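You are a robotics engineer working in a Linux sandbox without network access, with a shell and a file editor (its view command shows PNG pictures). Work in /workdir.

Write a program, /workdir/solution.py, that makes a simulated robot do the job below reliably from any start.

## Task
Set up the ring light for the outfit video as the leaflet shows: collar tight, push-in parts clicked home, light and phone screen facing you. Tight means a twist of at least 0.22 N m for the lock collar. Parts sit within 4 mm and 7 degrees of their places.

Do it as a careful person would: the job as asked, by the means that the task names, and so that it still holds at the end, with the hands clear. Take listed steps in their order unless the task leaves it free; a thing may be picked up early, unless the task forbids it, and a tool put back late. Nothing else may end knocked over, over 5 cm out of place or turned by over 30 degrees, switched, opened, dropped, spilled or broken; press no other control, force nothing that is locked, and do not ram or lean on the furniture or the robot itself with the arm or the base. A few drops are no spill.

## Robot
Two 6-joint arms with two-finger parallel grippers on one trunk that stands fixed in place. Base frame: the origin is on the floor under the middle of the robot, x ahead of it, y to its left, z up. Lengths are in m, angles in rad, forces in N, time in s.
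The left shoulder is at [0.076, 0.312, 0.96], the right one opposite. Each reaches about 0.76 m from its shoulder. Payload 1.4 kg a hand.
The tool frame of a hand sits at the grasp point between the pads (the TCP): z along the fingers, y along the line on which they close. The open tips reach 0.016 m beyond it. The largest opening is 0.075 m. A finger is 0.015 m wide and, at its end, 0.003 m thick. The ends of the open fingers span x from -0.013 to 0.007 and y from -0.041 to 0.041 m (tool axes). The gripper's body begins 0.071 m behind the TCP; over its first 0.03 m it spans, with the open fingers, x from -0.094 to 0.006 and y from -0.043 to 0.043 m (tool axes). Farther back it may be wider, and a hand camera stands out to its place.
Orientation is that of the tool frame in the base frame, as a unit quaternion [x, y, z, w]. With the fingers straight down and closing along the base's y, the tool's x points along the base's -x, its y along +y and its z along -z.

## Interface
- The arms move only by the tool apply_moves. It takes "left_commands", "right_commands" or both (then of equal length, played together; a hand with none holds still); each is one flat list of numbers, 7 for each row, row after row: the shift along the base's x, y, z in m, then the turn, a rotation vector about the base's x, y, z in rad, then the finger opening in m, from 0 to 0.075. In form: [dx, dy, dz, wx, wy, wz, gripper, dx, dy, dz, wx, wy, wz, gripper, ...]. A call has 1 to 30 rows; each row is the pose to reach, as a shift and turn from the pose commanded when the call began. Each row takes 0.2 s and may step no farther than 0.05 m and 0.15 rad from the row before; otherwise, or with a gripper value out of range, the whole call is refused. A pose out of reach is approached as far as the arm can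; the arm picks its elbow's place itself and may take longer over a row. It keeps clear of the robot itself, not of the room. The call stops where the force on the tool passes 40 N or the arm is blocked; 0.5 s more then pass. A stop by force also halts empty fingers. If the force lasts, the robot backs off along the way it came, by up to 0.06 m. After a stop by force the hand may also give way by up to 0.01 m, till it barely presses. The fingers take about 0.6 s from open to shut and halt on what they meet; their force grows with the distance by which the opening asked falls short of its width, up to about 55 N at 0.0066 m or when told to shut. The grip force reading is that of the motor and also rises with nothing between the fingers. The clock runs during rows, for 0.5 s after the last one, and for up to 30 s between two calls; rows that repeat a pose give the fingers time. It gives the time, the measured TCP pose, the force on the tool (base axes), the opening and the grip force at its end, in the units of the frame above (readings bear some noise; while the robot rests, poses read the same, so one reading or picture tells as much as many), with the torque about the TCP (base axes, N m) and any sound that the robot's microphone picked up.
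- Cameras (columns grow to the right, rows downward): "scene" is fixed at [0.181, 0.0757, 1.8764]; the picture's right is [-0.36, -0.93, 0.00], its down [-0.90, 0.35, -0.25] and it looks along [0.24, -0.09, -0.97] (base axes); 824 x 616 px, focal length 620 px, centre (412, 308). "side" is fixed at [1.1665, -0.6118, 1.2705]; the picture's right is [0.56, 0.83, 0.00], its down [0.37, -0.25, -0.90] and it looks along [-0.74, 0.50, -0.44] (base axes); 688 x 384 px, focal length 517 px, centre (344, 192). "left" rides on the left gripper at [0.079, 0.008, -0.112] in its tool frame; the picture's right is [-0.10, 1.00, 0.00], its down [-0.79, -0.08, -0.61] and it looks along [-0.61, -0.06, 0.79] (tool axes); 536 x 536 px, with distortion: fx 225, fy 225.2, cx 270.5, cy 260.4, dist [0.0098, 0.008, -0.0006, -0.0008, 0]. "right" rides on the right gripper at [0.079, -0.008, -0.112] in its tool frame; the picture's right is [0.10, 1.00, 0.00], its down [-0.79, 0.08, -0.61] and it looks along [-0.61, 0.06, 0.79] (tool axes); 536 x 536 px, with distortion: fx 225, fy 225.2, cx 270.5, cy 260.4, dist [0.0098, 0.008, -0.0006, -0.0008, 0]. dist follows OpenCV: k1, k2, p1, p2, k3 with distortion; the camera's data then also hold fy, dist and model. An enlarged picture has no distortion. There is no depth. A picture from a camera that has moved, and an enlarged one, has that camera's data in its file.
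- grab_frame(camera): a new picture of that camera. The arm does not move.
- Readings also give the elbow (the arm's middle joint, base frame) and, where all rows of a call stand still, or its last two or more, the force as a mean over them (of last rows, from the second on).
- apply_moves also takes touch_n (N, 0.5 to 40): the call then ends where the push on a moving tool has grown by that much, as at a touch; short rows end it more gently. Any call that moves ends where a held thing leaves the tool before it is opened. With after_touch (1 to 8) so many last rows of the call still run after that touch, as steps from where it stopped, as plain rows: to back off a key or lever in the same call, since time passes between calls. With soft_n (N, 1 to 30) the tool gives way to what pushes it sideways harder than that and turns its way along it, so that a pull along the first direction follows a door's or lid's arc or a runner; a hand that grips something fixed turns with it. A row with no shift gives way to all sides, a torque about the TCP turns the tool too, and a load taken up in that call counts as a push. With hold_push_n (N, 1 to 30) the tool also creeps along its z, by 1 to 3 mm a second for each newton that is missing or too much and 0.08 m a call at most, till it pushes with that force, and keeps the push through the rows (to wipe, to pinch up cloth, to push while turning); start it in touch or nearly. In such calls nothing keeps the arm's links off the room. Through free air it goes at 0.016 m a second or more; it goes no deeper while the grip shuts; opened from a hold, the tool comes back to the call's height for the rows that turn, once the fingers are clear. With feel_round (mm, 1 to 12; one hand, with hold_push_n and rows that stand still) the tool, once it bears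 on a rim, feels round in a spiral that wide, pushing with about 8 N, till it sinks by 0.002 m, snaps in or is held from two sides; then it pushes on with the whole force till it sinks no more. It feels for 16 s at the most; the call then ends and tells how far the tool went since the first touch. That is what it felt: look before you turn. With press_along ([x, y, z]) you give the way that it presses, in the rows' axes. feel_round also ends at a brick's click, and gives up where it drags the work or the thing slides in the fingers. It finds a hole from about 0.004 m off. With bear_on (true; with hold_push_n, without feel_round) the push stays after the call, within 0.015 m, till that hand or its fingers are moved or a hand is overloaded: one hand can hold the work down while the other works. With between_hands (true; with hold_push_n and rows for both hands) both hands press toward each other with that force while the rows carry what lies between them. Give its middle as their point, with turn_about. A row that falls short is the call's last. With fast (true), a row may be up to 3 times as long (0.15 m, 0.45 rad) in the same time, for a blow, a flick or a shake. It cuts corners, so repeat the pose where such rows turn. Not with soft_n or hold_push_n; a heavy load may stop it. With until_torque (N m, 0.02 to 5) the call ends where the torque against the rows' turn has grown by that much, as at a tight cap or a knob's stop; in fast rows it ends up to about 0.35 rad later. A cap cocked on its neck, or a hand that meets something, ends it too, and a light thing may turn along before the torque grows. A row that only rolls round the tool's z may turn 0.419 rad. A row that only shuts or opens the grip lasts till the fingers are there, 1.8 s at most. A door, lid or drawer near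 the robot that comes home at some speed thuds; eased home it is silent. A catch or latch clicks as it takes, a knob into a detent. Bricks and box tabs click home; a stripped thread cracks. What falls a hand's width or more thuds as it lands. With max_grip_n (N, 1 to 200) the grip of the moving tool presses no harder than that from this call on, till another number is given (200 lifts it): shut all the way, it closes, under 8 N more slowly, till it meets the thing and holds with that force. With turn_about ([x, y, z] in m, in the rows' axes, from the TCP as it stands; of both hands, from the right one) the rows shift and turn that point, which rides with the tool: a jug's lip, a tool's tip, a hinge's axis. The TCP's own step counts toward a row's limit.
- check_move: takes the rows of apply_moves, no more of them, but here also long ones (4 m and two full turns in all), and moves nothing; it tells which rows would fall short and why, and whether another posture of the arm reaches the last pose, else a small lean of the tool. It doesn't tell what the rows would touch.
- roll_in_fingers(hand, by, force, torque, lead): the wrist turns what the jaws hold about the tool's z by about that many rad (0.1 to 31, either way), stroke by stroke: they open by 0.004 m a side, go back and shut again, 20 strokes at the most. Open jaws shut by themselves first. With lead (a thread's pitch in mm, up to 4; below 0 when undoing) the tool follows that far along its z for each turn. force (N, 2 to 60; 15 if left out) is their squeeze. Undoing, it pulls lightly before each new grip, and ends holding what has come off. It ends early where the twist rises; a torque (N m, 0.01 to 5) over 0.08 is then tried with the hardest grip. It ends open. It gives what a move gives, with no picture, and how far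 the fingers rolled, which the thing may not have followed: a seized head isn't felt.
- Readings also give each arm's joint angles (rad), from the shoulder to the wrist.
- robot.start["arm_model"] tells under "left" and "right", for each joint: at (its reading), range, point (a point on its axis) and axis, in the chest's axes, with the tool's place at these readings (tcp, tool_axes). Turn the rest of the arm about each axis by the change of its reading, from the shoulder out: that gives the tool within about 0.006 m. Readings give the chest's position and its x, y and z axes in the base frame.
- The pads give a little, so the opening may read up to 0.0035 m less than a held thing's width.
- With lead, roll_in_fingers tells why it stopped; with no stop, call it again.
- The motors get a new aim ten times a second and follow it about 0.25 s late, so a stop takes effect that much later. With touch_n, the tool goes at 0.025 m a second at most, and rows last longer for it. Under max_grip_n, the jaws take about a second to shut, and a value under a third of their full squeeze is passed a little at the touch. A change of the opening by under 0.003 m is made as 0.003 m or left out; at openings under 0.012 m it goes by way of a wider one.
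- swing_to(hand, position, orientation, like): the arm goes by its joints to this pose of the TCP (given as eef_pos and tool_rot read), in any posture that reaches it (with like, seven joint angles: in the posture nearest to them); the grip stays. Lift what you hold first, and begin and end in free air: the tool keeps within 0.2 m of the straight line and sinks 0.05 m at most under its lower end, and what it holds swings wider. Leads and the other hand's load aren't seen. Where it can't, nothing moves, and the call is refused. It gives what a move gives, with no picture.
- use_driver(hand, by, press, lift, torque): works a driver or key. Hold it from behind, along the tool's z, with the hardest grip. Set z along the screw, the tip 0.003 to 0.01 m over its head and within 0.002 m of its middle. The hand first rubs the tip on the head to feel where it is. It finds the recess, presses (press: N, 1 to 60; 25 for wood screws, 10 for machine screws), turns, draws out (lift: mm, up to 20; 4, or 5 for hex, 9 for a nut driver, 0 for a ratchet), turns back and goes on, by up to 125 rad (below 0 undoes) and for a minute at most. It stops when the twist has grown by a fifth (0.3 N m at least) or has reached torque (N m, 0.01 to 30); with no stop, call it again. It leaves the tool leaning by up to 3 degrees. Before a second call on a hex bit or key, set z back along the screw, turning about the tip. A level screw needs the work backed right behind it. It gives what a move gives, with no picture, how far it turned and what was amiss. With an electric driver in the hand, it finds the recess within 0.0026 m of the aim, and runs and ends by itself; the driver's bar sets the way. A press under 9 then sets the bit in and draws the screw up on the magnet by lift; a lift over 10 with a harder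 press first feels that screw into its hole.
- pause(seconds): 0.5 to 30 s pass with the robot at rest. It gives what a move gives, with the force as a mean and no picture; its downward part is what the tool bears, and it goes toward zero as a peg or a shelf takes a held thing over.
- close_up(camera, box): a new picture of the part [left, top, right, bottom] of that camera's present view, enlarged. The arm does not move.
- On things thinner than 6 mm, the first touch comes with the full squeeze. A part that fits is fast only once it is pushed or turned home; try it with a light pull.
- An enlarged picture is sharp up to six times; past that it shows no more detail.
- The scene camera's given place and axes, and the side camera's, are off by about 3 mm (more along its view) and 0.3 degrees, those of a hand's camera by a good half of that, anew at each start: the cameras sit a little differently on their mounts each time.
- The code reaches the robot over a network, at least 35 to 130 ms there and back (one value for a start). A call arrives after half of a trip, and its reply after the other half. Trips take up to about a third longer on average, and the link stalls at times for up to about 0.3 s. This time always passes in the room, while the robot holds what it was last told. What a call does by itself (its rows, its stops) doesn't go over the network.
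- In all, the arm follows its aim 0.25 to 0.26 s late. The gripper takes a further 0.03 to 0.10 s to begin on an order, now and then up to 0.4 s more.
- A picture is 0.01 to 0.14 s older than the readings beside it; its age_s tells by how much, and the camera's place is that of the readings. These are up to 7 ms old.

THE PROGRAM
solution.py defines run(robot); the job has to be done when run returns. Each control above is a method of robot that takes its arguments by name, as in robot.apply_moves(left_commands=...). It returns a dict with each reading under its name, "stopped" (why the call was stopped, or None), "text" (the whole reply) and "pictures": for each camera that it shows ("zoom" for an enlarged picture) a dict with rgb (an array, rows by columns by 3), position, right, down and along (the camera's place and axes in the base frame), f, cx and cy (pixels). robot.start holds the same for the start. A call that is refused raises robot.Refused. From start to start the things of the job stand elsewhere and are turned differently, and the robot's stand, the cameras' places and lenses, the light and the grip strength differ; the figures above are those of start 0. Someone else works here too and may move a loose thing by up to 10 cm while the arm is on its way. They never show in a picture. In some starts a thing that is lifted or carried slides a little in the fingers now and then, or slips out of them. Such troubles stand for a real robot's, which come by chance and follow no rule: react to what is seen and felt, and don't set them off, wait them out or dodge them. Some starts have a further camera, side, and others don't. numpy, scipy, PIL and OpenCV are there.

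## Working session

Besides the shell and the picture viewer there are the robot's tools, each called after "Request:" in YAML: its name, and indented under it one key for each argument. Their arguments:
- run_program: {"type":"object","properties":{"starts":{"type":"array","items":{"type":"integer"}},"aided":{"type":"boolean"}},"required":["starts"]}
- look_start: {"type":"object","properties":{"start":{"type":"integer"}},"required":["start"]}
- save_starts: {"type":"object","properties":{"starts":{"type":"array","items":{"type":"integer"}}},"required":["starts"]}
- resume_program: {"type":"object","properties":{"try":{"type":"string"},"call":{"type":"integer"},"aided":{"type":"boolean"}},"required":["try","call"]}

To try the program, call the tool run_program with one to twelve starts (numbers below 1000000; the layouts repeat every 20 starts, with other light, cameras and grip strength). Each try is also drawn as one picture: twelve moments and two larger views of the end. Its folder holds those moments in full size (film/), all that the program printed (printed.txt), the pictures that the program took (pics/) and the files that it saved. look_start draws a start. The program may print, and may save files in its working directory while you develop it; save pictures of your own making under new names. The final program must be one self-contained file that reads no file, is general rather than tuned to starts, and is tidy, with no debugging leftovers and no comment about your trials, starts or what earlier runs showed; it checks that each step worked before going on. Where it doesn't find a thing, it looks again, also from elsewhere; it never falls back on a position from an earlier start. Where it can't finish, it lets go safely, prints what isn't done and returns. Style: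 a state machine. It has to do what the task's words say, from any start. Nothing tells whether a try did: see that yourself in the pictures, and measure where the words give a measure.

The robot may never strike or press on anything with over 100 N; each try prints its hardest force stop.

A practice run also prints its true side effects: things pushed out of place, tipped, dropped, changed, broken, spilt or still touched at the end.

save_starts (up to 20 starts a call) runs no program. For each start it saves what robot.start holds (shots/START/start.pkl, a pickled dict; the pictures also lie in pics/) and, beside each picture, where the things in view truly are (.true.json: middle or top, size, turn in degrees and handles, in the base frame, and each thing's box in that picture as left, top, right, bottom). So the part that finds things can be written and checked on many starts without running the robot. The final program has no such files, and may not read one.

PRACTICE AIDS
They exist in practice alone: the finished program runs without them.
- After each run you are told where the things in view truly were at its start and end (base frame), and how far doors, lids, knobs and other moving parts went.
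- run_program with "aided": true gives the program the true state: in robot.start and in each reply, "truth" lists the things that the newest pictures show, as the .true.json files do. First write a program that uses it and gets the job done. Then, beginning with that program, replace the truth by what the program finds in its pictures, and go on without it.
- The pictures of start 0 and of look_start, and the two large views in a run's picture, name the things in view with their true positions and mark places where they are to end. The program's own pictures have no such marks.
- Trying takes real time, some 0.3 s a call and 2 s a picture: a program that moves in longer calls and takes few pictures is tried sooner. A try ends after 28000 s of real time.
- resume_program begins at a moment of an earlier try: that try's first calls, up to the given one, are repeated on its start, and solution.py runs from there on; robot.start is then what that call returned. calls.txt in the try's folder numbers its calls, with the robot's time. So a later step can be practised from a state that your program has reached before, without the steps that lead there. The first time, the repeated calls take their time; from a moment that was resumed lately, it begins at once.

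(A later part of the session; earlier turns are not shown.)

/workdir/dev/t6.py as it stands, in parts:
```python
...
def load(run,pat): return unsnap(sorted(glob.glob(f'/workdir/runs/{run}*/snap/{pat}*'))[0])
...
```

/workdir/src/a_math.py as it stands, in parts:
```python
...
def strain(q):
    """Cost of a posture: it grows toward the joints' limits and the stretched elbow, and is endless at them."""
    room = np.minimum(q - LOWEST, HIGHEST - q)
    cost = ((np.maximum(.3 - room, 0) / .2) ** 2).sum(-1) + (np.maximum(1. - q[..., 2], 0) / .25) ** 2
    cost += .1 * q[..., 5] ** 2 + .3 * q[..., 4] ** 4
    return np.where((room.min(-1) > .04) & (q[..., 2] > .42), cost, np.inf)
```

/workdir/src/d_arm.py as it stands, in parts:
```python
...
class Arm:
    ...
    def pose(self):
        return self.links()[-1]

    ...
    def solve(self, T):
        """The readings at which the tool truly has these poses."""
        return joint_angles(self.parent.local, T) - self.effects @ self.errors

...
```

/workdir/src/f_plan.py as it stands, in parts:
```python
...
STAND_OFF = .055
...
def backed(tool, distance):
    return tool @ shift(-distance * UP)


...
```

```bash
cd /workdir; cat src/h_work.py src/j_screw.py src/k_job.py
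```

```text
# ---------------------------------------------------------------------------------------------------------------------
# Handling one part

PUSHES = (14., 20., 26., 32.)
FIRST_PUSH = 7.
FREE_LEAD = .105
LONGEST_LEAD = .17


@dataclass
class Seat:
    """Where a part goes on its host, and how far it goes in."""
    host: Thing
    place: tuple
    depth: float
    clicks: bool = True

    def pose(self):
        return self.host.pose() @ shift(np.array(self.place) * MM)


class Hands:
    def __init__(self, world):
        self.world = world

    def calibrate(self, thing):
        """Learn both arms' errors by looking at a thing from several sides."""
        world = self.world
        for arm in world.arms:
            postures = []

            def unlike_before(ways, q):
                return sum(3 * np.exp(-((q - earlier)[:, 3:] ** 2).sum(1)) for earlier in postures) + .5 * ways[:, 2]

            for distance in (.32, .26, .22):
                q = world.vantage(arm, thing.middle(), distance, unlike_before)
                if q is not None:
                    world.travel(arm, q)
                    world.look(arm.camera, thing)
                    postures.append(q)
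            world.park(arm)

    def grip(self, thing, leg):
        """Go to the thing by sight and grip it."""
        world, arm = self.world, leg.arm
        planned = thing.pose()

        def grip():
            thing.spin_toward(planned[:3, 0])
            return thing.pose() @ leg.grip

        world.park(world.other(arm))
        world.travel(arm, arm.solve(backed(grip(), STAND_OFF)), jaw_room(leg.width))
        for distance, drift in ((STAND_OFF, 3), (.022, .7)):
            if distance < STAND_OFF:
                arm.line(backed(grip(), distance), .016)
            thing.loosen([drift, drift, .5], np.array([1, 1, 2]) * min(1, .03 / thing.shape.radius))
            if not world.look(arm.camera, thing):
                raise Setback(f'the {thing.name} is not where it was')
        arm.line(grip(), .008)
        arm.settle(grip())
        arm.work_fingers(0., max_grip_n=thing.kind.squeeze)
        if not -thing.kind.squash - .006 < arm.width - leg.width < .005:
            raise Setback(f'the fingers missed the {thing.name}')
        thing.hang_on(arm)
        arm.held, arm.weight = thing, thing.kind.mass * GRAVITY
        thing.loosen([1.5, 2, 1], [2, 3, 3], arm.pose(), arm.pose()[:3, 3])

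    def take(self, thing, leg):
        self.grip(thing, leg)
        leg.arm.line(raised(leg.arm.pose(), LIFT), .01)
        self.check_hold(leg.arm)

    def check_hold(self, arm, *others, focus=None):
        """See how the held thing lies in the fingers now."""
        thing = arm.held
        thing.loosen([1, .2, 1], [.3, 2, .3], arm.pose(), arm.pose()[:3, 3])
        if thing not in self.world.look(arm.camera, *others, thing, focus=focus):
            raise Setback(f'the {thing.name} is not in the fingers')

    def tool_for(self, arm, T):
        """The tool pose that brings the held thing to T."""
        return T @ inv(arm.held.local)

    def let_go(self, arm, host=None):
        """Open the fingers and draw the hand back."""
        thing = arm.held
        thing.hang_on(host)
        arm.held = None
        arm.work_fingers(jaw_room(arm.width + thing.kind.squash))
        thing.loosen(1, 2 * min(1., .03 / thing.shape.radius))
        arm.line(backed(arm.pose(), STAND_OFF), .01)

    def set_down(self, arm, T):
        """Put the held thing down at T."""
        world, thing = self.world, arm.held
        world.travel(arm, arm.solve(self.tool_for(arm, raised(T, LIFT))), pace=.024)
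        self.check_hold(arm)
        arm.line(self.tool_for(arm, raised(T, .008)), .008)
        arm.line(self.tool_for(arm, raised(T, -.004)), .003, free=False)
        self.let_go(arm)
        thing.loosen(2, 3)
        if not world.look(arm.camera, thing):
            raise Setback(f'the {thing.name} did not stay where it was put')

    def line_up(self, arm, seat, spin, careful):
        """Bring the held part just over its seat by sight, with the other hand's camera too if one view leaves doubt."""
        world, thing = self.world, arm.held

        def tool(height):
            return self.tool_for(arm, raised(seat.pose() @ spin, seat.depth + height))

        def focus():
            return np.r_[world.corners(thing), apply(seat.pose() @ spin, thing.shape.hulls.corners)]

        def settle(height, across):
            arm.settle(tool(height), across, .002, .015, thing.local[:3, 3])

        world.travel(arm, arm.solve(tool(.03)), pace=.024)
        seat.host.loosen([.5, .5, .1], [.1, .1, .2])
        self.check_hold(arm, seat.host)
        arm.line(tool(.01), .006)
        settle(.01, .0015)
        self.check_hold(arm, seat.host, focus=focus())
        doubt = world.doubt(thing, seat.host, thing.pose()[:3, 3])
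        log('DOUBT', doubt * 1e3)
        watcher = self.watcher(arm, raised(seat.pose(), seat.depth)[:3, 3]) if careful or doubt > .0011 else None
        if watcher:
            world.look(watcher.camera, seat.host, thing, focus=focus())
        arm.line(tool(.004), .005)
        world.look(arm.camera, seat.host, thing, focus=focus())
        if watcher:
            world.look(watcher.camera, seat.host, thing, focus=focus())
            world.park(watcher)
        settle(.004, .0006)

    def watcher(self, arm, point):
        """Bring the other hand's camera to where it sees the point from the side. Returns that arm, if it got there."""
        world, other = self.world, self.world.other(arm)
        own = unit(point - arm.camera.pose()[:3, 3])
        q = world.vantage(other, point, .17, lambda ways, _: 5 * (ways @ own) ** 2 + 2 * ways[:, 2] ** 2)
        if q is None:
            return None
        world.travel(other, q)
        return other

    def height_over(self, thing, seat):
        return (inv(seat.pose()) @ thing.pose())[2, 3]

    def push(self, arm, point, way, forces, longest=FREE_LEAD):
        """Press straight down through a point, harder and harder until a click is heard, then ease off."""
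        world, start = self.world, arm.pose()
        q, before, stopped, world.heard = arm.solve(raised(start, -way)), 0., None, ''
        lead = difference(arm.tool(q + arm.give(q, wrench(-10 * UP, point))), arm.tool(q))
        lead = max(norm(lead[:3]), .3 * norm(lead[3:])) / 10
        for force in np.unique(np.minimum(forces, longest / lead)):
            options = {}
            if force > FREE_LEAD / lead:
                options = dict(hold_push_n=min(force, 30.), press_along=[0, 0, -1])
            pushes = [wrench(-UP * f, point) for f in (*np.linspace(before, force, 4)[1:], force)]
            stopped = arm.follow([q] * 4, pushes=pushes, free=False, **options)
            moved, before = arm.pose()[:3, 3] - start[:3, 3], force
            if stopped or 'snap' in world.heard or norm(moved[:2]) > .012 or -moved[2] > way + .014:
                break
        if not stopped:
            q = arm.solve(raised(start, max(moved[2] + .002, -way)))
            arm.follow([q] * 3, pushes=[wrench(-UP * f, point) for f in (before / 2, 1, 1)], free=False)
        return 'snap' in world.heard

    def insert(self, arm, seat, spin):
        """Lower the held part into its seat and push it home. Returns whether it clicked."""
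        world, thing = self.world, arm.held
        for attempt in range(4):
            self.line_up(arm, seat, spin, attempt > 0)
            world.heard = ''
            arm.line(raised(arm.pose(), -self.height_over(thing, seat)), .003, free=False)
            if 'snap' in world.heard or self.push(arm, thing.pose()[:3, 3], self.height_over(thing, seat), [FIRST_PUSH]):
                return True
            self.check_hold(arm, seat.host)
            x, y, height = (inv(seat.pose()) @ thing.pose())[:3, 3]
            log('HEIGHT', difference(thing.pose(), seat.pose() @ spin) * 1e3)
            if height < seat.depth - .004 or np.hypot(x, y) < .0016:
                if seat.clicks and self.push(arm, thing.pose()[:3, 3], height, PUSHES):
                    return True
                if height > .002:
                    if not seat.clicks:
                        self.push(arm, thing.pose()[:3, 3], height, PUSHES[:1])
                    self.check_hold(arm, seat.host)
                    height = self.height_over(thing, seat)
                    log('HEIGHT', difference(thing.pose(), seat.pose() @ spin) * 1e3)
                if height < (seat.depth - .0015 if seat.clicks else .0025):
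                    return False
            arm.line(raised(arm.pose(), seat.depth - height + .012), .006)
        raise Setback(f'the {thing.name} does not go in')

    def press(self, thing, seat):
        """Take a part that sits in its seat anew, as nearly from above as can be, and push it home. Returns whether it clicked."""
        leg = Planner(self.world, thing, [thing.pose()], LIFT, tilt_cost=12.).plan()
        self.grip(thing, leg)
        way = max(self.height_over(thing, seat), 0)
        clicked = self.push(leg.arm, thing.pose()[:3, 3], way, (FIRST_PUSH, *PUSHES), LONGEST_LEAD)
        self.let_go(leg.arm, seat.host)
        return clicked, leg
# ---------------------------------------------------------------------------------------------------------------------
# Screwing the collar down, stroke by stroke

STROKE_STEP = PI / 24
LONGEST_STROKE = 20
GENTLE_STROKE = 1.7
MOST_STROKES = 45
COLLAR_DOWN = .0863
COLLAR_WIDTH = .037
COLLAR_JAWS = .056
TIGHT_READING = .42


def collar_grips(yaws, tilt):
    """Tool poses about the collar's foot that keep the fingertips above the crossbar."""
    return shift((.0065 + .007 * abs(np.sin(tilt))) * UP) @ turn(2, yaws) @ turn(1, PI - tilt) @ shift(-FINGERTIP)


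def plan_stroke(world, foot):
    """The arm, lean and yaws of a long and easy clockwise stroke round a point."""
    yaws, offers = np.arange(3 * PI / 2, -3 * PI / 2, -STROKE_STEP), []
    for arm, tilt in itertools.product(world.arms, np.radians([0, 10, 20, 30])):
        tools = shift(foot) @ collar_grips(yaws, tilt)
        strains = np.maximum(strain(arm.solve(tools)), strain(arm.solve(raised(tools, .02))))
        for count in range(4, LONGEST_STROKE + 1, 2):
            costs = np.lib.stride_tricks.sliding_window_view(strains, count + 1).max(1) + 40 / count + 4 * tilt
            offers += [(costs[k], arm, tilt, yaws[k:k + count + 1]) for k in np.argsort(costs)[:6] if np.isfinite(costs[k])]
    clouds = {arm: world.obstacles(without=[thing for thing in world.things if thing.kind is COLLAR]) for arm in world.arms}
    for _, arm, tilt, yaws in sorted(offers, key=lambda offer: offer[0]):
        if all(world.arm_gap(arm, q, clouds[arm], .05) > .003 for q in arm.solve(shift(foot) @ collar_grips(yaws[::2], tilt))):
            return arm, tilt, yaws
    raise Setback('no hand can turn the collar')


def bears_twist(arm, foot):
    """Lean on the gripped collar with a set torque; whether the wrist's reading stays well above tight."""
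    steady = 0
    for _ in range(14):
        arm.drag = np.array([0, 0, 0, 0, 0, 1.])
        if arm.follow([arm.q] * 3, pushes=[wrench(ORIGIN, foot, -UP * (TIGHT_READING + .18))] * 3, free=False):
            break
        reading = (arm.torque + cross(arm.pose()[:3, 3] - foot, arm.force))[2]
        log('TWIST', reading, arm.width)
        steady = steady + 1 if reading > TIGHT_READING and abs(arm.width - COLLAR_WIDTH) < .004 else 0
        if steady == 2:
            return True
    return False


def screw_down(world, collar):
    """Run the collar down its thread, the last turn slowly, until it is tight on the crossbar."""
    base = collar.parent

    def foot():
        return apply(base.pose(), np.array(POST) * MM + collar.local[2, 3] * UP)

    def tool(yaw, height=0.):
        return shift(foot() + height * UP) @ collar_grips(yaw, tilt)

    arm, tilt, yaws = plan_stroke(world, foot())
    world.park(world.other(arm))
    world.travel(arm, arm.solve(tool(yaws[0], .04)), COLLAR_JAWS)
    stopped, heights = None, []
    for _ in range(MOST_STROKES):
        collar.loosen([.1, .1, .7], .2)
        base.loosen([.5, .5, .1], [.1, .1, .5])
        if collar not in world.look(arm.camera, base, collar):
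            raise Setback('the collar is not on its thread')
        heights.append(collar.local[2, 3] - COLLAR_DOWN)
        log('COLLAR', heights[-1] * 1e3, stopped)
        gentle = bool(stopped) or heights[-1] < .0016
        arm.line(tool(yaws[0]), .008)
        arm.settle(tool(yaws[0]), .002, .0015, .03, tries=2)
        arm.work_fingers(0., max_grip_n=200. if gentle else 20.)
        stroke = np.linspace(yaws[0], max(yaws[-1], yaws[0] - GENTLE_STROKE), 30) if gentle else yaws
        stalled = len(heights) > 3 and heights[-4] - heights[-1] < .0005
        tight = False
        if abs(arm.width - COLLAR_WIDTH) < .004:
            pushes = [wrench(-3 * UP * (stalled and heights[-1] > .006), foot())] * len(stroke[1:])
            stopped = arm.follow(arm.solve(tool(stroke[1:])), pushes=pushes, free=False, until_torque=.3 if gentle else .2)
            tight = gentle and (stopped or stalled) and heights[-1] < .0025 and bears_twist(arm, foot())
        arm.work_fingers(COLLAR_JAWS)
        if tight:
            arm.line(raised(arm.pose(), .05), .01)
            return
        turned = (yaws[0] - heading(arm.pose() @ turn(1, PI)) + 1) % (2 * PI) - 1
        arm.follow(arm.solve(tool(np.linspace(yaws[0] - turned, yaws[0], 2 + int(abs(turned) / STROKE_STEP)), .004)))
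    raise Setback('the collar does not tighten')
# ---------------------------------------------------------------------------------------------------------------------
# The job, as a state machine: each state does its piece of work and returns the next state

QUARTERS = np.arange(8) * PI / 4
MOST_SETBACKS = 7


class Assembly:
    def __init__(self, world, parts):
        self.world, self.hands, self.parts = world, Hands(world), parts
        self.base = base = parts['base']
        self.steps = [
            ('battery', Seat(base, (*BAYS[0][:2], 17), .008)),
            ('second battery', Seat(base, (*BAYS[1][:2], 17), .008)),
            ('remote', Seat(base, (*DOCK[:2], 16), .0146, False)),
            ('knob', Seat(base, (*PIN[:2], 16), .011)),
            ('crossbar', Seat(base, (*POST[:2], 74.5), .0545, False)),
            ('collar', Seat(base, (*POST[:2], 96), .033, False)),
            ('cradle', Seat(parts['crossbar'], (-SOCKET, 0, 12.4), .0136, False)),
            ('microphone', Seat(parts['crossbar'], (SOCKET, 0, 12.4), .0136, False)),
            ('windshield', Seat(parts['microphone'], (0, 0, 46), .032)),
            ('ring', Seat(base, (*POST[:2], 110), .019)),
            ('phone', Seat(parts['cradle'], (0, 0, 17.6), .0228, False))]
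        self.done, self.base_placed, self.leg, self.clicked = 0, False, None, False

    @property
    def part(self):
        return self.parts[self.steps[self.done][0]]

    @property
    def seat(self):
        return self.steps[self.done][1]

    def choose(self):
        if not self.base_placed:
            return self.place_base
        return self.fetch if self.done < len(self.steps) else None

    def place_base(self):
        world, base = self.world, self.base
        course, in_the_way = slide_plan(world, base)
        if in_the_way:
            x, y = np.meshgrid(np.linspace(-1, 1, 24), np.linspace(-1, 1, 16))
            plate = np.c_[np.c_[x.ravel(), y.ravel()] * (PLATE + .016), np.full(x.size, .012)]
            self.set_aside(in_the_way[0], apply(on_board(world, course[::-2]), plate).reshape(-1, 3))
        elif norm(course[0, :2] - course[-1, :2]) > .02 or abs(course[0, 2]) > .06:
            leg, count = slide_grip(world, base, course)
            slide(self.hands, base, leg, course[:count])
            world.park(leg.arm)
            for thing in world.things:
                if thing is not base:
                    thing.loosen([4, 4, 0], [0, 0, .4])
                    world.look(world.scene, thing)
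        else:
            self.base_placed = True
        return self.choose

    def set_aside(self, thing, keep_out):
        world = self.world
        lying = max(thing.kind.rests, key=lambda up: thing.pose()[2, :3] @ up)
        places, costs = free_places(world, thing, [lying], QUARTERS, 4, keep_out)
        if not len(places):
            raise Setback(f'there is no room for the {thing.name}')
        leg = Planner(world, thing, places, LIFT, costs).plan()
        self.hands.take(thing, leg)
        self.hands.set_down(leg.arm, places[leg.goal])

    def fetch(self):
        world, part, seat = self.world, self.part, self.seat
        planner = Planner(world, part, seat.pose() @ part.kind.symmetries, seat.depth + .03)
        self.leg = planner.plan(lambda: free_places(world, part, part.kind.rests, QUARTERS, 3))
        self.hands.take(part, self.leg)
        return self.insert if self.leg.stopover is None else self.relay

    def relay(self):
        self.hands.set_down(self.leg.arm, self.leg.stopover)
        return self.choose

    def insert(self):
        part, seat, arm = self.part, self.seat, self.leg.arm
        self.clicked = self.hands.insert(arm, seat, part.kind.symmetries[self.leg.goal])
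        self.hands.let_go(arm, seat.host)
        return self.inspect

    def inspect(self):
        part, seat = self.part, self.seat
        self.world.look(self.leg.arm.camera, seat.host, part)
        log('SEATED', part.name, self.clicked, (inv(seat.host.pose()) @ part.pose())[:3, 3] * 1e3, 'tilt', part.pose()[:3, 2])
        if seat.clicks and not self.clicked:
            self.clicked, self.leg = self.hands.press(part, seat)
            log('PRESSED', self.clicked)
        if part.kind is COLLAR:
            return self.screw
        self.done += 1
        return self.choose

    def screw(self):
        screw_down(self.world, self.part)
        self.done += 1
        return self.choose
```

```bash
cd /workdir; cat src/i_slide.py dev/aid.py dev/x4.py dev/over.py dev/t8.py dev/t6.py dev/off.py dev/build.py
```

```text
# ---------------------------------------------------------------------------------------------------------------------
# The base is too heavy to lift, so it is slid and turned by its post. Its places are (x, y, yaw) on the board.

PLATE = np.array([.13, .075])
SWEEP_ROOM = .016
WORK_ROOM = .022
SLIDE_LIFT = 6.
SLIDE_FRICTION = 7.
FRICTION_RADIUS = .12


def on_board(world, places):
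    return world.board.pose() @ shift(places * [1, 1, 0]) @ turn(2, places[..., 2])


def board_place(world, T):
    local = inv(world.board.pose()) @ T
    return np.r_[local[:2, 3], heading(local)]


def stretch(way):
    """How far a change of place takes the plate's rim."""
    return norm(way[..., :2]) + FRICTION_RADIUS * abs(way[..., 2])


def course_through(*places, spacing=.012):
    legs = [np.linspace(a, b, int(stretch(b - a) / spacing) + 2)[1:] for a, b in zip(places, places[1:]) if stretch(b - a) > MM]
    return np.concatenate([[places[0]], *legs])


def plate_gaps(places, points):
    """Distances of points on the board from the plate, at each of its places."""
    away = points[:, :2] - places[:, None, :2]
    c, s = np.cos(places[:, 2:]), np.sin(places[:, 2:])
    local = np.stack([c * away[..., 0] + s * away[..., 1], c * away[..., 1] - s * away[..., 0]], -1)
    return norm((abs(local) - PLATE + .012).clip(0)) - .012


def working_cost(world, places):
    """How awkward the arms will find a base that stands at these places."""
    T = on_board(world, places)
    post, socket = (apply(T, np.array([[x, POST[1], 0]]) * MM)[:, 0, :2] for x in (0, -SOCKET))
    reaches = np.c_[norm(post - world.right.shoulder[:2]) - .45, norm(socket - world.left.shoulder[:2]) - .52,
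                    norm(post - world.left.shoulder[:2]) - .61].clip(0)
    return reaches @ [25, 15, 25] + reaches ** 2 @ [250, 100, 250]


def slide_plan(world, base):
    """The cheapest course that brings the base round to the front and within easy reach, and the things in its way."""
    start, back = board_place(world, base.pose()), inv(world.board.pose())
    others = [thing for thing in world.things if thing.known and thing is not base and thing.parent is not base]
    outlines = []
    for thing in others:
        points = apply(back @ thing.pose(), thing.shape.cloud)
        points = points[points[:, 2] > .003]
        outlines.append(points[np.unique(np.round(points[:, :2] / .008), axis=0, return_index=True)[1]])
    points, firsts = np.concatenate(outlines), np.cumsum([0] + [len(outline) for outline in outlines[:-1]])
    prices = np.array([{CROSSBAR: 4.}.get(thing.kind, 1.5 if thing.kind.loose else 1e3) for thing in others])
    leeway = plate_gaps(start[None], points)[0] - .003

    def met(places, room):
        return np.logical_or.reduceat((plate_gaps(places, points) < np.minimum(room, leeway)).any(0), firsts)

    def swept(a, b):
        return met(course_through(a, b, spacing=.025), SWEEP_ROOM)

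    def grid(xs, ys):
        return np.array([(x, y, 0) for x in xs for y in ys]) * MM

    goals = np.r_[grid(range(10, 200, 15), range(-85, 50, 15)), [np.clip(start * [1, 1, 0], [0, -.095, 0], [.2, .06, 0])]]
    crowding = np.logical_or.reduceat(plate_gaps(goals, points) < WORK_ROOM * (goals != goals[-1]).any(1)[:, None] * .3
                                      + WORK_ROOM * .7, firsts, 1)
    goal_costs = working_cost(world, goals)
    likely = np.argsort(goal_costs + crowding @ prices)[:40]
    pivots = [start * [1, 1, 0]] + list(grid(range(-10, 141, 25), range(-50, 41, 15)) if abs(start[2]) > .15 else [])
    offers = []
    for pivot, yaw in itertools.product(pivots, (start[2], start[2] - np.sign(start[2]) * 2 * PI)):
        if abs(yaw) < 4:
            first, turned = np.r_[start[:2], yaw], np.r_[pivot[:2], yaw]
            before = swept(first, turned) | swept(turned, pivot)
            toll = 2 * (stretch(turned - first) + stretch(pivot - turned)) + .2 * abs(yaw) * working_cost(world, pivot[None])[0]
            if before @ prices < 1e3:
                offers += [(toll + 2 * stretch(goals[k] - pivot) + goal_costs[k], before | crowding[k], (first, turned, pivot, goals[k]))
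                           for k in likely]
    best = np.inf, None, None
    for cost, hit, places in sorted(offers, key=lambda offer: offer[0] + offer[1] @ prices):
        if cost + hit @ prices >= best[0]:
            break
        hit = hit | swept(*places[2:])
        best = min(best, (cost + hit @ prices, hit, places), key=lambda offer: offer[0])
    if best[0] > 1e3:
        raise Setback('the base is hemmed in')
    return course_through(*best[2]), [thing for thing, hit in zip(others, best[1]) if hit]


def slide_grip(world, base, course):
    """The arm and grip that take the base farthest along its course, and how many places of it they cover."""
    grips, widths, costs = base.kind.grips
    spanning = (costs == 0) & (-.78 < grips[:, 2, 2]) & (grips[:, 2, 2] < -.3)
    grips, widths = grips[spanning] @ shift(.006 * UP), widths[spanning]
    tools = on_board(world, course)[:, None] @ grips
    cloud, offers = world.obstacles(without=[base]), []
    for arm in world.arms:
        strains = strain(arm.solve(tools))
        strains[0] = np.maximum(strains[0], strain(arm.solve(backed(tools[0], STAND_OFF))))
        covered = np.logical_and.accumulate(strains < 4.5)
        for k in np.flatnonzero(covered[1]):
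            count = covered[:, k].sum()
            offers.append((strains[:count, k].mean() - count - 8 * (count == len(course)), arm, k, count))
    found = []
    for cost, arm, k, count in sorted(offers, key=lambda offer: offer[0]):
        if found and cost > min(offer[0] for offer in found):
            break

        def clear(T, opening=widths[k]):
            return world.gap(arm.body(arm.true_links(arm.solve(T)), opening), cloud) > .012

        if clear(backed(tools[0, k], STAND_OFF), OPEN):
            cut = next((n for n in range(count) if not clear(tools[n, k])), count)
            while cut > 1 and not (np.isfinite(strain(arm.solve(backed(tools[cut - 1, k], STAND_OFF))))
                                   and clear(backed(tools[cut - 1, k], STAND_OFF), OPEN)):
                cut -= 1
            if cut > 1:
                found.append((cost + count - cut + 8 * (cut < count == len(course)), Leg(arm, grips[k], widths[k], 0), cut))
    if not found:
        raise Setback('no grip can slide the base')
    return min(found, key=lambda offer: offer[0])[1:]


def slide(hands, base, leg, course):
    """Drag the base through the course, a stretch at a time, easing its weight and allowing for friction."""
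    world, arm = hands.world, leg.arm
    hands.grip(base, leg)
    lag = np.zeros(3)
    for part in np.array_split(np.arange(1, len(course)), -(-len(course) // 7)):
        places = np.r_[course[part[0] - 1:part[-1] + 1], course[part[-1:]]]
        ways = np.diff(places, axis=0)
        ways[-1] = ways[-2]
        places = places[1:] + np.outer(np.linspace(0, 1, len(places))[1:], lag)
        pushes = []
        for T, way in zip(on_board(world, places), unit(ways * [1, 1, FRICTION_RADIUS]) * SLIDE_FRICTION):
            pushes.append(wrench(world.board.pose()[:3, :2] @ way[:2], T[:3, 3], way[2] * FRICTION_RADIUS * UP)
                          + wrench(SLIDE_LIFT * UP, (T @ leg.grip)[:3, 3]))
        path = arm.solve(on_board(world, places) @ leg.grip)
        if not np.isfinite(strain(path)).all() or arm.follow(path, pushes=pushes, free=False):
            break
        base.loosen(3, 4, about=arm.pose()[:3, 3])
        hands.check_hold(arm)
        miss = course[part[-1]] - board_place(world, base.pose())
        miss[2] = (miss[2] + PI) % (2 * PI) - PI
        log('SLIDE miss', miss * 1e3, 'tilt', base.pose()[:3, 2], 'z', base.pose()[2, 3])
        if norm(miss[:2]) > .025:
            break
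        lag = (lag + .7 * miss).clip([-.02, -.02, -.25], [.02, .02, .25])
    arm.follow(arm.straight(on_board(world, board_place(world, base.pose())) @ leg.grip, count=3), free=False)
    hands.let_go(arm)
    base.put(on_board(world, board_place(world, base.pose())), [6, 6, .7], [.4, .4, 3])
    if not world.look(arm.camera, base):
        raise Setback('the base is not where it was slid to')
from sol import *
import pickle,time,sys,os,traceback,io
np.set_printoptions(precision=2,suppress=True,linewidth=190)
TRUE={'base':'light stand base','battery':'battery pack','remote':'shutter remote','knob':'dimmer knob','collar':'lock collar','microphone':'microphone','windshield':'microphone windshield','cradle':'phone cradle','ring':'ring light','phone':'phone','crossbar':'crossbar','board':'beige felt board'}
LIVE=[None]
def log(*a):
    s=' '.join(str(x) for x in a)
    if LIVE[0] is None: print(s)
    else:
        with open('log.txt','a') as f: f.write(f'#{LIVE[0].n} {s}\n')
class Rec:
    def __init__(s,robot,n=0):
        s.robot=robot;s.start=robot.start;s.Refused=getattr(robot,'Refused',Exception);s.n=n;s.last=robot.start;s.truth=robot.start.get('truth',[]);s.moved=robot.start;LIVE[0]=s
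    def __getattr__(s,name):
        if name.startswith('__') or name=='robot': raise AttributeError(name)
        f=getattr(s.robot,name)
        def call(**kw):
            r=f(**kw);s.n+=1;s.last=r
            if r.get('truth'): s.truth=r['truth']
            if name!='close_up' and name!='grab_frame':
                s.moved=r
                with open('raw.txt','a') as g: g.write(f'#{s.n} {name} '+' | '.join(l for l in r['text'].split('\n') if not l.startswith(('truth','chest')))+'\n')
                extra=[l for l in r['text'].split('\n') if l and not l.startswith(('left','right','clock','chest','truth','stops so far'))]
                if extra: log('SAYS',extra)
            return r
        return call
def _names():
    N={}
    for k,v in globals().items():
        if isinstance(v,(type,Kind,Hulls)) and getattr(v,'__module__',None)==World.__module__: N[id(v)]=k
        if isinstance(v,Kind): N[id(v.shape)]=k+'.shape'
    return N
def snap(obj,fn):
    N=_names()
    class P(pickle.Pickler):
        def persistent_id(s,o):
            if isinstance(o,Rec): return 'ROBOT'
            if isinstance(o,np.ndarray) and o.dtype=='u1' and o.ndim==3: return 'np.zeros(%s,"u1")'%(o.shape,)
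            return N.get(id(o))
    os.makedirs('snap',exist_ok=True)
    with open('snap/'+fn+'.pkl','wb') as f: P(f).dump(obj)
def unsnap(fn,robot=None):
    class U(pickle.Unpickler):
        def persistent_load(s,k): return robot if k=='ROBOT' else eval(k,globals())
    return U(open(fn,'rb')).load()
def overlay(view,*fits,size=None):
    im=np.ascontiguousarray((255*(view.rgb/255.)**.7).astype('u1'))
    for f in fits:
        if isinstance(f,Outline): uv,sure=f.pixels,None
        elif f is None: continue
        else: uv,sure=view.project(apply(f.T,f.outline.points))[0],f.sure
        for i,u in enumerate(uv[::2]):
            c=(255,255,0) if sure is None else (0,255,0) if sure[2*i]>.4 else (255,0,255)
            cv2.circle(im,tuple(((u-.5)*16).astype(int)),13,c,-1,cv2.LINE_AA,4)
    return im
def true_of(w,thing):
    c=[o for o in getattr(w.robot,'truth',[]) if o['name']==TRUE.get(thing.name.split()[-1])]
    return min(c,key=lambda o:norm(np.array(o['centre'])-thing.middle())) if c else None
_sight=World.sight;_fit=World.fit
def _f(self,view,thing):
    self.lastfit=_fit(self,view,thing);return self.lastfit
def _s(self,view,thing,*a,**k):
    n=getattr(self.robot,'n',0);tag=f'{n:04d}_{thing.name.replace(" ","_")}'
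    if LIVE[0]: snap((self,thing,view.camera,view.f,view.centre),'s'+tag)
    T0=thing.pose();C0=view.camera.pose();t=time.process_time();r=_sight(self,view,thing,*a,**k);f=self.__dict__.pop('lastfit')
    o=true_of(self,thing);d=untwist(f.T@inv(T0),f.about) if f else np.zeros(6)
    log(' ',view.camera.name,thing.name,('ok ' if r else 'BAD')+(' q%.2f s%.0f n%d'%(f.quality,f.surprise,f.outline.count) if f else ''),'moved',(d[:3]*1e3).round(1),'%.1fdeg'%np.degrees(norm(d[3:])),
          *(('err',((thing.middle()-o['centre'])*1e3).round(1)) if o else ()),'cpu%.1f'%(time.process_time()-t))
    if LIVE[0]:
        os.makedirs('fit',exist_ok=True);T=view.T;view.T=C0
        im=overlay(view,*([f] if r else [Outline(view,thing.shape,T0),f]));view.T=T
        cv2.putText(im,f'#{n} {view.camera.name} {thing.name} '+('%.2f'%f.quality if f else ''),(4,20),0,.7,(255,255,0),2);cv2.imwrite(f'fit/{tag}.jpg',im[:,:,::-1],[cv2.IMWRITE_JPEG_QUALITY,85])
    return r
World.sight=_s;World.fit=_f
_follow=Arm.follow
def _fo(self,path,opening=None,pushes=None,free=True,**o):
    before=(self.q.copy(),self.aim.copy(),self.drag.copy());r=_follow(self,path,opening,pushes,free,**o)
    if LIVE[0]:
        with open('moves.pkl','ab') as f: pickle.dump((LIVE[0].n,self.side,free and not r,*before,np.array(path),self.q.copy(),self.drag.copy()),f)
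    d=difference(self.true_links(path[-1])[-1],self.pose())
    log('  move',self.side,len(path),sys._getframe(1).f_code.co_name,sys._getframe(2).f_code.co_name,'at',(self.pose()[:3,3]*1e3).round(),'short',(d[:3]*1e3).round(1),'%.1fdeg'%np.degrees(norm(d[3:])),'F',self.force.round(),'w%.1f'%(self.width*1e3),*(('push',pushes[-1][:3].round()) if pushes is not None else ()),*((o,) if o else ()));return r
Arm.follow=_fo
_plan=Planner.plan
def _p(self,*a,**k):
    t=time.process_time()
    try: leg=_plan(self,*a,**k)
    except Setback: log('PLAN',self.thing.name,'none cpu%.1f'%(time.process_time()-t));raise
    T=self.thing.pose()@leg.grip;G=self.poses[self.chain[-1][2]]@self.grips[self.chain[-1][1]%len(self.grips)]
    log('PLAN',self.thing.name,leg.arm.side,'legs',len(self.chain),'price %.1f'%self.price(self.chain),'w',leg.width,'tilt %.0f -> %.0f'%tuple(np.degrees(np.arccos(np.clip([-T[2,2],-G[2,2]],-1,1)))),'cpu%.1f'%(time.process_time()-t));return leg
Planner.plan=_p
KINDS={'base':BASE,'battery':BATTERY,'remote':REMOTE,'knob':KNOB,'collar':COLLAR,'microphone':MICROPHONE,'windshield':WINDSHIELD,'cradle':CRADLE,'ring':RING,'phone':PHONE,'crossbar':CROSSBAR}
def seed(robot):
    """world with things found from the truth's rough places"""
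    w=World(Rec(robot));tr=list(robot.start['truth'])
    for a in w.arms: a.follow(a.paced(np.linspace(a.q,a.home,12),.036))
    w.robot.grab_frame(camera='scene');tr=w.robot.truth;T={}
    ph=[o for o in tr if o['name']=='phone'][0]
    w.board.put(shift([*ph['centre'][:2],.729])@turn(2,np.radians(ph['yaw']))@shift([.345,.02,0]),[2,2,.5],[.05,.05,.5])
    B=w.board.pose();w.fixtures.append(Hulls(apply(B,np.array([(x,y,z) for x in(-.22,.2) for y,z in((.215,0),(.32,.26),(.34,.26),(.34,0))]))).cloud)
    for o in tr:
        if o['name']=='floral shorts': w.fixtures.append(Hulls(np.array([[*c[:2],z] for c in o['corners']+o['own_corners'] for z in(.72,o['top_z'])])).cloud)
        n=[k for k,v in TRUE.items() if v==o['name'] and k!='board']
        if not n: continue
        n=n[0];k=KINDS[n];name='second battery' if n in T else n;t=T[name]=w.add(name,k);c=np.array(o['centre'])
        t.put(shift(c)@turn(2,np.radians(o['yaw']))@shift(-k.shape.middle),2,2 if o['tilt']<2 else 8)
        if o['tilt']>8:
            v=w.picture(w.scene,c+box(*[(-1,1)]*3)*k.shape.radius*1e3);t.put(recognise(w,v,k,c,.006,[(1,0,0)] if o['tilt']>60 and k.round else None)[0].T,3,6)
    for t in T.values(): w.look(w.scene,t)
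    return w,T
STOP=int(open('/workdir/dev/stop.txt').read())
def run(robot):
    if RESUME:
        A,name=unsnap(RESUME[0],Rec(robot,RESUME[1]));A.steps=Assembly(A.world,A.parts).steps
        L=dict(A=A,name=name,w=A.world);exec(open('/workdir/dev/over.py').read(),globals(),L);name=L['name']
    else:
        w,T=seed(robot);Hands(w).calibrate(T['base']);A=Assembly(w,T);name='choose'
    state=getattr(A,name);w=A.world
    while state and A.done<STOP:
        if state.__name__!='choose': snap((A,state.__name__),'r%04d_%s'%(w.robot.n,state.__name__));log('STATE',state.__name__,A.done,'t',w.robot.moved.get('clock'))
        try: state=state()
        except Setback as e: log('SETBACK',e);print('SETBACK',e);return
    snap((A,'choose'),'r%04d_end'%w.robot.n)
for a in w.arms:
    if not hasattr(a,'band'): a.band=DEAD_BAND.copy();a.in_step=False
from t6 import *
A,_=load('021','r0726');w=A.world
for n in (9,10):
    A.done=n;p=A.part;seat=A.seat
    P=Planner(w,p,seat.pose()@p.kind.symmetries,seat.depth+.03);print(p.name,np.isfinite(P.costs).reshape(2,2,-1).sum(2),len(P.grips))
    leg=P.plan();print(leg.grip[:3]*[1,1,1,1e3])
    if n==9: print(sorted({(int(round(np.degrees(np.arctan2(T[0,3],T[2,3]-.103))/5)*5),) for T in P.grips}));print(np.array([[*T[:3,2],*T[:3,0],*T[:3,3]*1e3] for T,wd in zip(P.grips,P.widths) if wd>.02 and abs(T[2,1])>.999 and T[1,2]>0]))
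from off import *
import glob
def load(run,pat): return unsnap(sorted(glob.glob(f'/workdir/runs/{run}*/snap/{pat}*'))[0])
if __name__=='__main__':
    for n in ('s0044','s0046','s0064','s0066'):
        w=load('012_start1',n)[0];print(n,w.right.q,w.left.q)
    A,_=load('012_start0','r0302');w=A.world;p=A.part;seat=A.seat
    P=Planner(w,p,seat.pose()@p.kind.symmetries,seat.depth+.03);print(p.pose(),(inv(w.board.pose())@p.pose())[:3,3],np.isfinite(P.costs).sum(1),len(P.grips))
    for c in np.flatnonzero(np.isfinite(P.costs[0])): P.check(0,c)
    print(np.isfinite(P.costs[0]).sum(),P.costs[0].min())
    for c in np.flatnonzero(np.isfinite(P.costs[1])): P.check(1,c)
    print(np.isfinite(P.costs[1]).sum(),P.costs[1].min())
def moves(run):
    f=open(glob.glob(f'/workdir/runs/{run}*/moves.pkl')[0],'rb');L=[]
    while True:
        try: L.append(pickle.load(f))
        except EOFError: return L
"""offline world from the truth files (no robot)"""
from aid import *
import json
class Stub:
    def __init__(s,n): s.start=pickle.load(open(f'/workdir/shots/{n}/start.pkl','rb'));s.n=0
def truths(n):
    out=[]
    for cam in ('scene','side','left','right'):
        fn=f'/workdir/shots/{n}/pics/000_{cam}.true.json'
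        if os.path.exists(fn): out+=[o for o in json.load(open(fn))['things'] if not any(o['name']==p['name'] and norm(np.subtract(o['centre'],p['centre']))<.01 for p in out)]
    return out
def offline(n):
    w=World(Stub(n));tr=truths(n);T={}
    for a in w.arms: a.note_angles(a.home.copy())
    b=[o for o in tr if o['name'] in('phone','ring light')][0];w.board.put(shift([*b['centre'][:2],.729])@turn(2,np.radians(b['yaw']))@shift([.345,.02,0] if b['name']=='phone' else [.3,-.1,0]),1,.1);B=w.board.pose()
    if not any(o['name']=='leaflet' for o in tr): tr.append(dict(name='leaflet',centre=apply(B,np.array([-.02,.3,0])),yaw=b['yaw']))
    for o in tr:
        if o['name']=='floral shorts': w.fixtures.append(Hulls(np.array([[*c[:2],z] for c in o['corners']+o['own_corners'] for z in(.72,o['top_z'])])).cloud)
        if o['name']=='leaflet': w.fixtures.append(Hulls(apply(shift([*o['centre'][:2],.72])@turn(2,np.radians(o['yaw'])),np.array([(x,y,z) for x in(-.2,.2) for y,z in((-.085,0),(.02,.26),(.04,.26),(.085,0))]))).cloud)
        m=[k for k,v in TRUE.items() if v==o['name'] and k!='board']
        if not m: continue
        m=m[0];k=KINDS[m];name='second battery' if m in T else m;t=T[name]=w.add(name,k);R=turn(2,np.radians(o['yaw']))
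        if o['tilt']>50: R=R@turn(0,PI/2)
        t.put(shift(o['centre'])@R@shift(-k.shape.middle),1,1)
    for name,p in (('ring',(-.3,.1,0)),('phone',(-.345,-.02,0)),('cradle',(-.215,-.02,0))):
        if name not in T: T[name]=w.add(name,KINDS[name]);T[name].put(B@shift(p),1,1)
    return w,T
"""join src/*.py -> dev/sol.py ; with an argument also write solution.py (final, or src + aid + dev/<name>.py); build.py xN RUN CALL: resume from that snapshot"""
import glob,sys
t='\n\n'.join(open(f).read() for f in sorted(glob.glob('/workdir/src/*.py')))
open('/workdir/dev/sol.py','w').write(t+'\nlog=print\n')
if len(sys.argv)>1:
    if sys.argv[1]=='final': open('/workdir/solution.py','w').write(t)
    else:
        strip=lambda s:''.join(l for l in s.splitlines(True) if not l.startswith(('from sol import','from aid import')))
        res=None
        if len(sys.argv)>3: res=(glob.glob(f'/workdir/runs/{sys.argv[2]}*/snap/r{int(sys.argv[3]):04d}*')[0],int(sys.argv[3]));print(res)
        open('/workdir/solution.py','w').write(t+'\n\n'+strip(open('/workdir/dev/aid.py').read())+f'\n\nRESUME={res!r}\n'+strip(open(f'/workdir/dev/{sys.argv[1]}.py').read()))
```

```bash
cd /workdir/dev; export OMP_NUM_THREADS=1; python build.py; cat > t10.py <<'E'
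from t6 import *
A,_=load('021','r0726');w=A.world
A.done=9;p=A.part;seat=A.seat
G,W,C=p.kind.grips
print(len(G),(W>.02).sum())
ang=np.degrees(np.arctan2(G[:,0,3],G[:,2,3]-.103))
for T,wd,a,c in zip(G,W,ang,C):
    if wd>.02 and T[1,2]>0:
        tool=p.pose()@T;q=w.left.solve(tool)
        print('%4.0f'%a,'z',T[:3,2],'x',T[:3,0],'%.1f'%c,'q',q,'%.1f'%strain(q),'%.1f'%strain(w.left.solve(backed(tool,STAND_OFF))))
print(p.pose())
E
python t10.py | head -70
```

```text
226 116
  -6 z [ 0.17  0.98 -0.  ] x [-0.98  0.17 -0.  ] 0.6 q [-0.01  0.79  2.31 -1.59  0.21  1.65] inf inf
   6 z [-0.17  0.98  0.  ] x [0.98 0.17 0.  ] 0.6 q [ 0.04  0.79  2.31 -1.59 -0.09 -1.49] inf inf
 -26 z [0.47 0.87 0.17] x [-0.81  0.5  -0.3 ] 0.8 q [ 0.21  0.96  2.18 -1.84  0.75  1.21] inf inf
 -28 z [0.47 0.87 0.17] x [-0.81  0.5  -0.3 ] 1.3 q [ 0.22  0.96  2.19 -1.85  0.76  1.21] inf inf
 -26 z [0.32 0.94 0.12] x [-0.88  0.34 -0.32] 0.8 q [ 0.14  0.89  2.25 -1.75  0.51  1.27] inf inf
 -27 z [0.32 0.94 0.12] x [-0.88  0.34 -0.32] 1.3 q [ 0.15  0.88  2.27 -1.76  0.52  1.27] inf inf
 -26 z [0.16 0.98 0.06] x [-0.93  0.17 -0.34] 1.3 q [ 0.06  0.82  2.31 -1.67  0.27  1.29] inf inf
 -14 z [-0.32  0.94 -0.12] x [0.88 0.34 0.32] 0.8 q [ 0.02  0.75  2.3  -1.41 -0.26 -1.86] 1.4 inf
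 -13 z [-0.32  0.94 -0.12] x [0.88 0.34 0.32] 1.3 q [ 0.02  0.74  2.32 -1.42 -0.26 -1.86] 1.5 inf
 -15 z [-0.16  0.98 -0.06] x [0.93 0.17 0.34] 0.8 q [ 0.1   0.81  2.29 -1.52 -0.02 -1.84] inf inf
 -14 z [-0.16  0.98 -0.06] x [0.93 0.17 0.34] 1.3 q [ 0.1   0.8   2.31 -1.54 -0.02 -1.84] inf inf
  14 z [ 0.32  0.94 -0.12] x [-0.88  0.34  0.32] 0.8 q [ 0.01  0.75  2.3  -1.4   0.38  2.02] inf inf
  13 z [ 0.32  0.94 -0.12] x [-0.88  0.34  0.32] 1.3 q [ 0.01  0.74  2.32 -1.41  0.39  2.02] inf inf
  15 z [ 0.16  0.98 -0.06] x [-0.93  0.17  0.34] 0.8 q [-0.07  0.81  2.29 -1.52  0.14  2.  ] inf inf
  14 z [ 0.16  0.98 -0.06] x [-0.93  0.17  0.34] 1.3 q [-0.07  0.8   2.31 -1.53  0.14  2.  ] inf inf
  26 z [-0.47  0.87  0.17] x [ 0.81  0.5  -0.3 ] 0.8 q [-0.18  0.97  2.17 -1.86 -0.62 -1.05] inf inf
  28 z [-0.47  0.87  0.17] x [ 0.81  0.5  -0.3 ] 1.3 q [-0.19  0.97  2.19 -1.88 -0.62 -1.04] inf inf
  26 z [-0.32  0.94  0.12] x [ 0.88  0.34 -0.32] 0.8 q [-0.11  0.89  2.25 -1.76 -0.39 -1.11] inf inf
  27 z [-0.32  0.94  0.12] x [ 0.88  0.34 -0.32] 1.3 q [-0.11  0.89  2.27 -1.78 -0.39 -1.11] inf inf
  26 z [-0.16  0.98  0.06] x [ 0.93  0.17 -0.34] 1.3 q [-0.03  0.82  2.31 -1.67 -0.15 -1.14] inf inf
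 -44 z [0.38 0.87 0.32] x [-0.66  0.5  -0.56] 1.4 q [ 0.24  1.12  2.07 -2.06  0.67  0.79] inf inf
 -46 z [0.38 0.87 0.32] x [-0.66  0.5  -0.56] 1.5 q [ 0.25  1.12  2.08 -2.08  0.67  0.79] inf inf
 -48 z [0.38 0.87 0.32] x [-0.66  0.5  -0.56] 2.0 q [ 0.25  1.13  2.09 -2.1   0.68  0.79] inf inf
 -46 z [0.26 0.94 0.22] x [-0.72  0.34 -0.6 ] 1.5 q [ 0.19  1.    2.2  -1.92  0.5   0.88] inf inf
 -47 z [0.26 0.94 0.22] x [-0.72  0.34 -0.6 ] 2.0 q [ 0.19  1.    2.21 -1.94  0.5   0.88] inf inf
 -46 z [0.13 0.98 0.11] x [-0.75  0.17 -0.63] 2.0 q [ 0.12  0.87  2.28 -1.75  0.3   0.93] inf inf
 -34 z [-0.26  0.94 -0.22] x [0.72 0.34 0.6 ] 1.5 q [ 0.09  0.74  2.29 -1.29 -0.13 -2.2 ] inf inf
 -33 z [-0.26  0.94 -0.22] x [0.72 0.34 0.6 ] 2.0 q [ 0.09  0.73  2.31 -1.3  -0.14 -2.2 ] inf inf
 -35 z [-0.13  0.98 -0.11] x [0.75 0.17 0.63] 1.5 q [ 0.16  0.85  2.26 -1.49  0.07 -2.18] inf inf
 -34 z [-0.13  0.98 -0.11] x [0.75 0.17 0.63] 2.0 q [ 0.16  0.85  2.29 -1.51  0.07 -2.18] inf inf
  34 z [ 0.26  0.94 -0.22] x [-0.72  0.34  0.6 ] 1.5 q [-0.06  0.74  2.29 -1.29  0.25  2.36] inf inf
  33 z [ 0.26  0.94 -0.22] x [-0.72  0.34  0.6 ] 2.0 q [-0.05  0.73  2.31 -1.3   0.25  2.36] inf inf
  35 z [ 0.13  0.98 -0.11] x [-0.75  0.17  0.63] 1.5 q [-0.12  0.86  2.26 -1.49  0.06  2.34] inf inf
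  34 z [ 0.13  0.98 -0.11] x [-0.75  0.17  0.63] 2.0 q [-0.12  0.85  2.28 -1.51  0.06  2.34] inf inf
  44 z [-0.38  0.87  0.32] x [ 0.66  0.5  -0.56] 1.4 q [-0.2   1.13  2.06 -2.08 -0.53 -0.63] inf inf
  46 z [-0.38  0.87  0.32] x [ 0.66  0.5  -0.56] 1.5 q [-0.21  1.14  2.07 -2.1  -0.54 -0.63] inf inf
  48 z [-0.38  0.87  0.32] x [ 0.66  0.5  -0.56] 2.0 q [-0.22  1.14  2.09 -2.12 -0.54 -0.63] inf inf
  46 z [-0.26  0.94  0.22] x [ 0.72  0.34 -0.6 ] 1.5 q [-0.15  1.    2.2  -1.93 -0.36 -0.72] inf inf
  47 z [-0.26  0.94  0.22] x [ 0.72  0.34 -0.6 ] 2.0 q [-0.16  1.01  2.21 -1.95 -0.37 -0.72] inf inf
  46 z [-0.13  0.98  0.11] x [ 0.75  0.17 -0.63] 2.0 q [-0.09  0.88  2.28 -1.76 -0.18 -0.78] inf inf
 -71 z [0.14 0.94 0.31] x [-0.4   0.34 -0.85] 2.4 q [ 0.21  1.14  2.11 -2.07  0.4   0.43] inf inf
 -72 z [0.14 0.94 0.31] x [-0.4   0.34 -0.85] 2.9 q [ 0.22  1.14  2.13 -2.09  0.4   0.43] inf inf
 -70 z [0.07 0.98 0.16] x [-0.42  0.17 -0.89] 2.4 q [ 0.18  0.98  2.22 -1.84  0.3   0.49] inf inf
 -71 z [0.07 0.98 0.16] x [-0.42  0.17 -0.89] 2.9 q [ 0.18  0.97  2.24 -1.86  0.3   0.49] inf inf
 -59 z [-0.21  0.87 -0.45] x [0.37 0.5  0.78] 2.4 q [ 0.12  0.66  2.24 -0.91 -0.06 -2.63] inf inf
 -57 z [-0.21  0.87 -0.45] x [0.37 0.5  0.78] 2.9 q [ 0.12  0.65  2.26 -0.92 -0.06 -2.63] inf inf
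 -59 z [-0.14  0.94 -0.31] x [0.4  0.34 0.85] 2.4 q [ 0.16  0.79  2.26 -1.22  0.05 -2.6 ] inf inf
 -58 z [-0.14  0.94 -0.31] x [0.4  0.34 0.85] 2.9 q [ 0.16  0.78  2.28 -1.23  0.05 -2.6 ] inf inf
 -59 z [-0.07  0.98 -0.16] x [0.42 0.17 0.89] 2.9 q [ 0.2   0.94  2.24 -1.51  0.17 -2.6 ] inf inf
  59 z [ 0.21  0.87 -0.45] x [-0.37  0.5   0.78] 2.4 q [-0.09  0.66  2.24 -0.91  0.17  2.78] inf inf
  57 z [ 0.21  0.87 -0.45] x [-0.37  0.5   0.78] 2.9 q [-0.09  0.65  2.25 -0.91  0.18  2.78] inf inf
  59 z [ 0.14  0.94 -0.31] x [-0.4   0.34  0.85] 2.4 q [-0.13  0.79  2.26 -1.22  0.07  2.76] inf inf
  58 z [ 0.14  0.94 -0.31] x [-0.4   0.34  0.85] 2.9 q [-0.13  0.78  2.28 -1.23  0.07  2.76] inf inf
  59 z [ 0.07  0.98 -0.16] x [-0.42  0.17  0.89] 2.9 q [-0.16  0.94  2.24 -1.51 -0.04  2.76] inf inf
  71 z [-0.14  0.94  0.31] x [ 0.4   0.34 -0.85] 2.4 q [-0.18  1.15  2.11 -2.08 -0.26 -0.27] inf inf
  72 z [-0.14  0.94  0.31] x [ 0.4   0.34 -0.85] 2.9 q [-0.18  1.15  2.13 -2.1  -0.27 -0.27] inf inf
  70 z [-0.07  0.98  0.16] x [ 0.42  0.17 -0.89] 2.4 q [-0.14  0.98  2.22 -1.85 -0.17 -0.33] inf inf
  71 z [-0.07  0.98  0.16] x [ 0.42  0.17 -0.89] 2.9 q [-0.15  0.98  2.23 -1.86 -0.17 -0.33] inf inf
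 -96 z [0.   0.94 0.34] x [-0.    0.34 -0.94] 3.3 q [ 0.21  1.27  2.04 -2.14  0.25  0.01] inf inf
 -97 z [0.   0.94 0.34] x [-0.    0.34 -0.94] 3.7 q [ 0.21  1.27  2.05 -2.16  0.25  0.01] inf inf
 -96 z [0.   0.98 0.17] x [-0.    0.17 -0.98] 3.7 q [ 0.21  1.09  2.17 -1.93  0.25  0.05] inf inf
 -84 z [ 0.    0.98 -0.17] x [-0.    0.17  0.98] 3.7 q [ 0.21  1.05  2.2  -1.55  0.25 -3.03] inf inf
  84 z [ 0.    0.98 -0.17] x [-0.    0.17  0.98] 3.7 q [-0.17  1.06  2.19 -1.56 -0.13  3.18] inf inf
  96 z [0.   0.94 0.34] x [-0.    0.34 -0.94] 3.3 q [-0.17  1.27  2.04 -2.15 -0.11  0.14] inf inf
  97 z [0.   0.94 0.34] x [-0.    0.34 -0.94] 3.7 q [-0.17  1.28  2.05 -2.16 -0.11  0.14] inf inf
  96 z [0.   0.98 0.17] x [-0.    0.17 -0.98] 3.7 q [-0.17  1.1   2.17 -1.93 -0.12  0.11] inf inf
[[ 0.    1.    0.    0.61]
 [-1.    0.   -0.02  0.3 ]
 [-0.02 -0.    1.    0.73]
```

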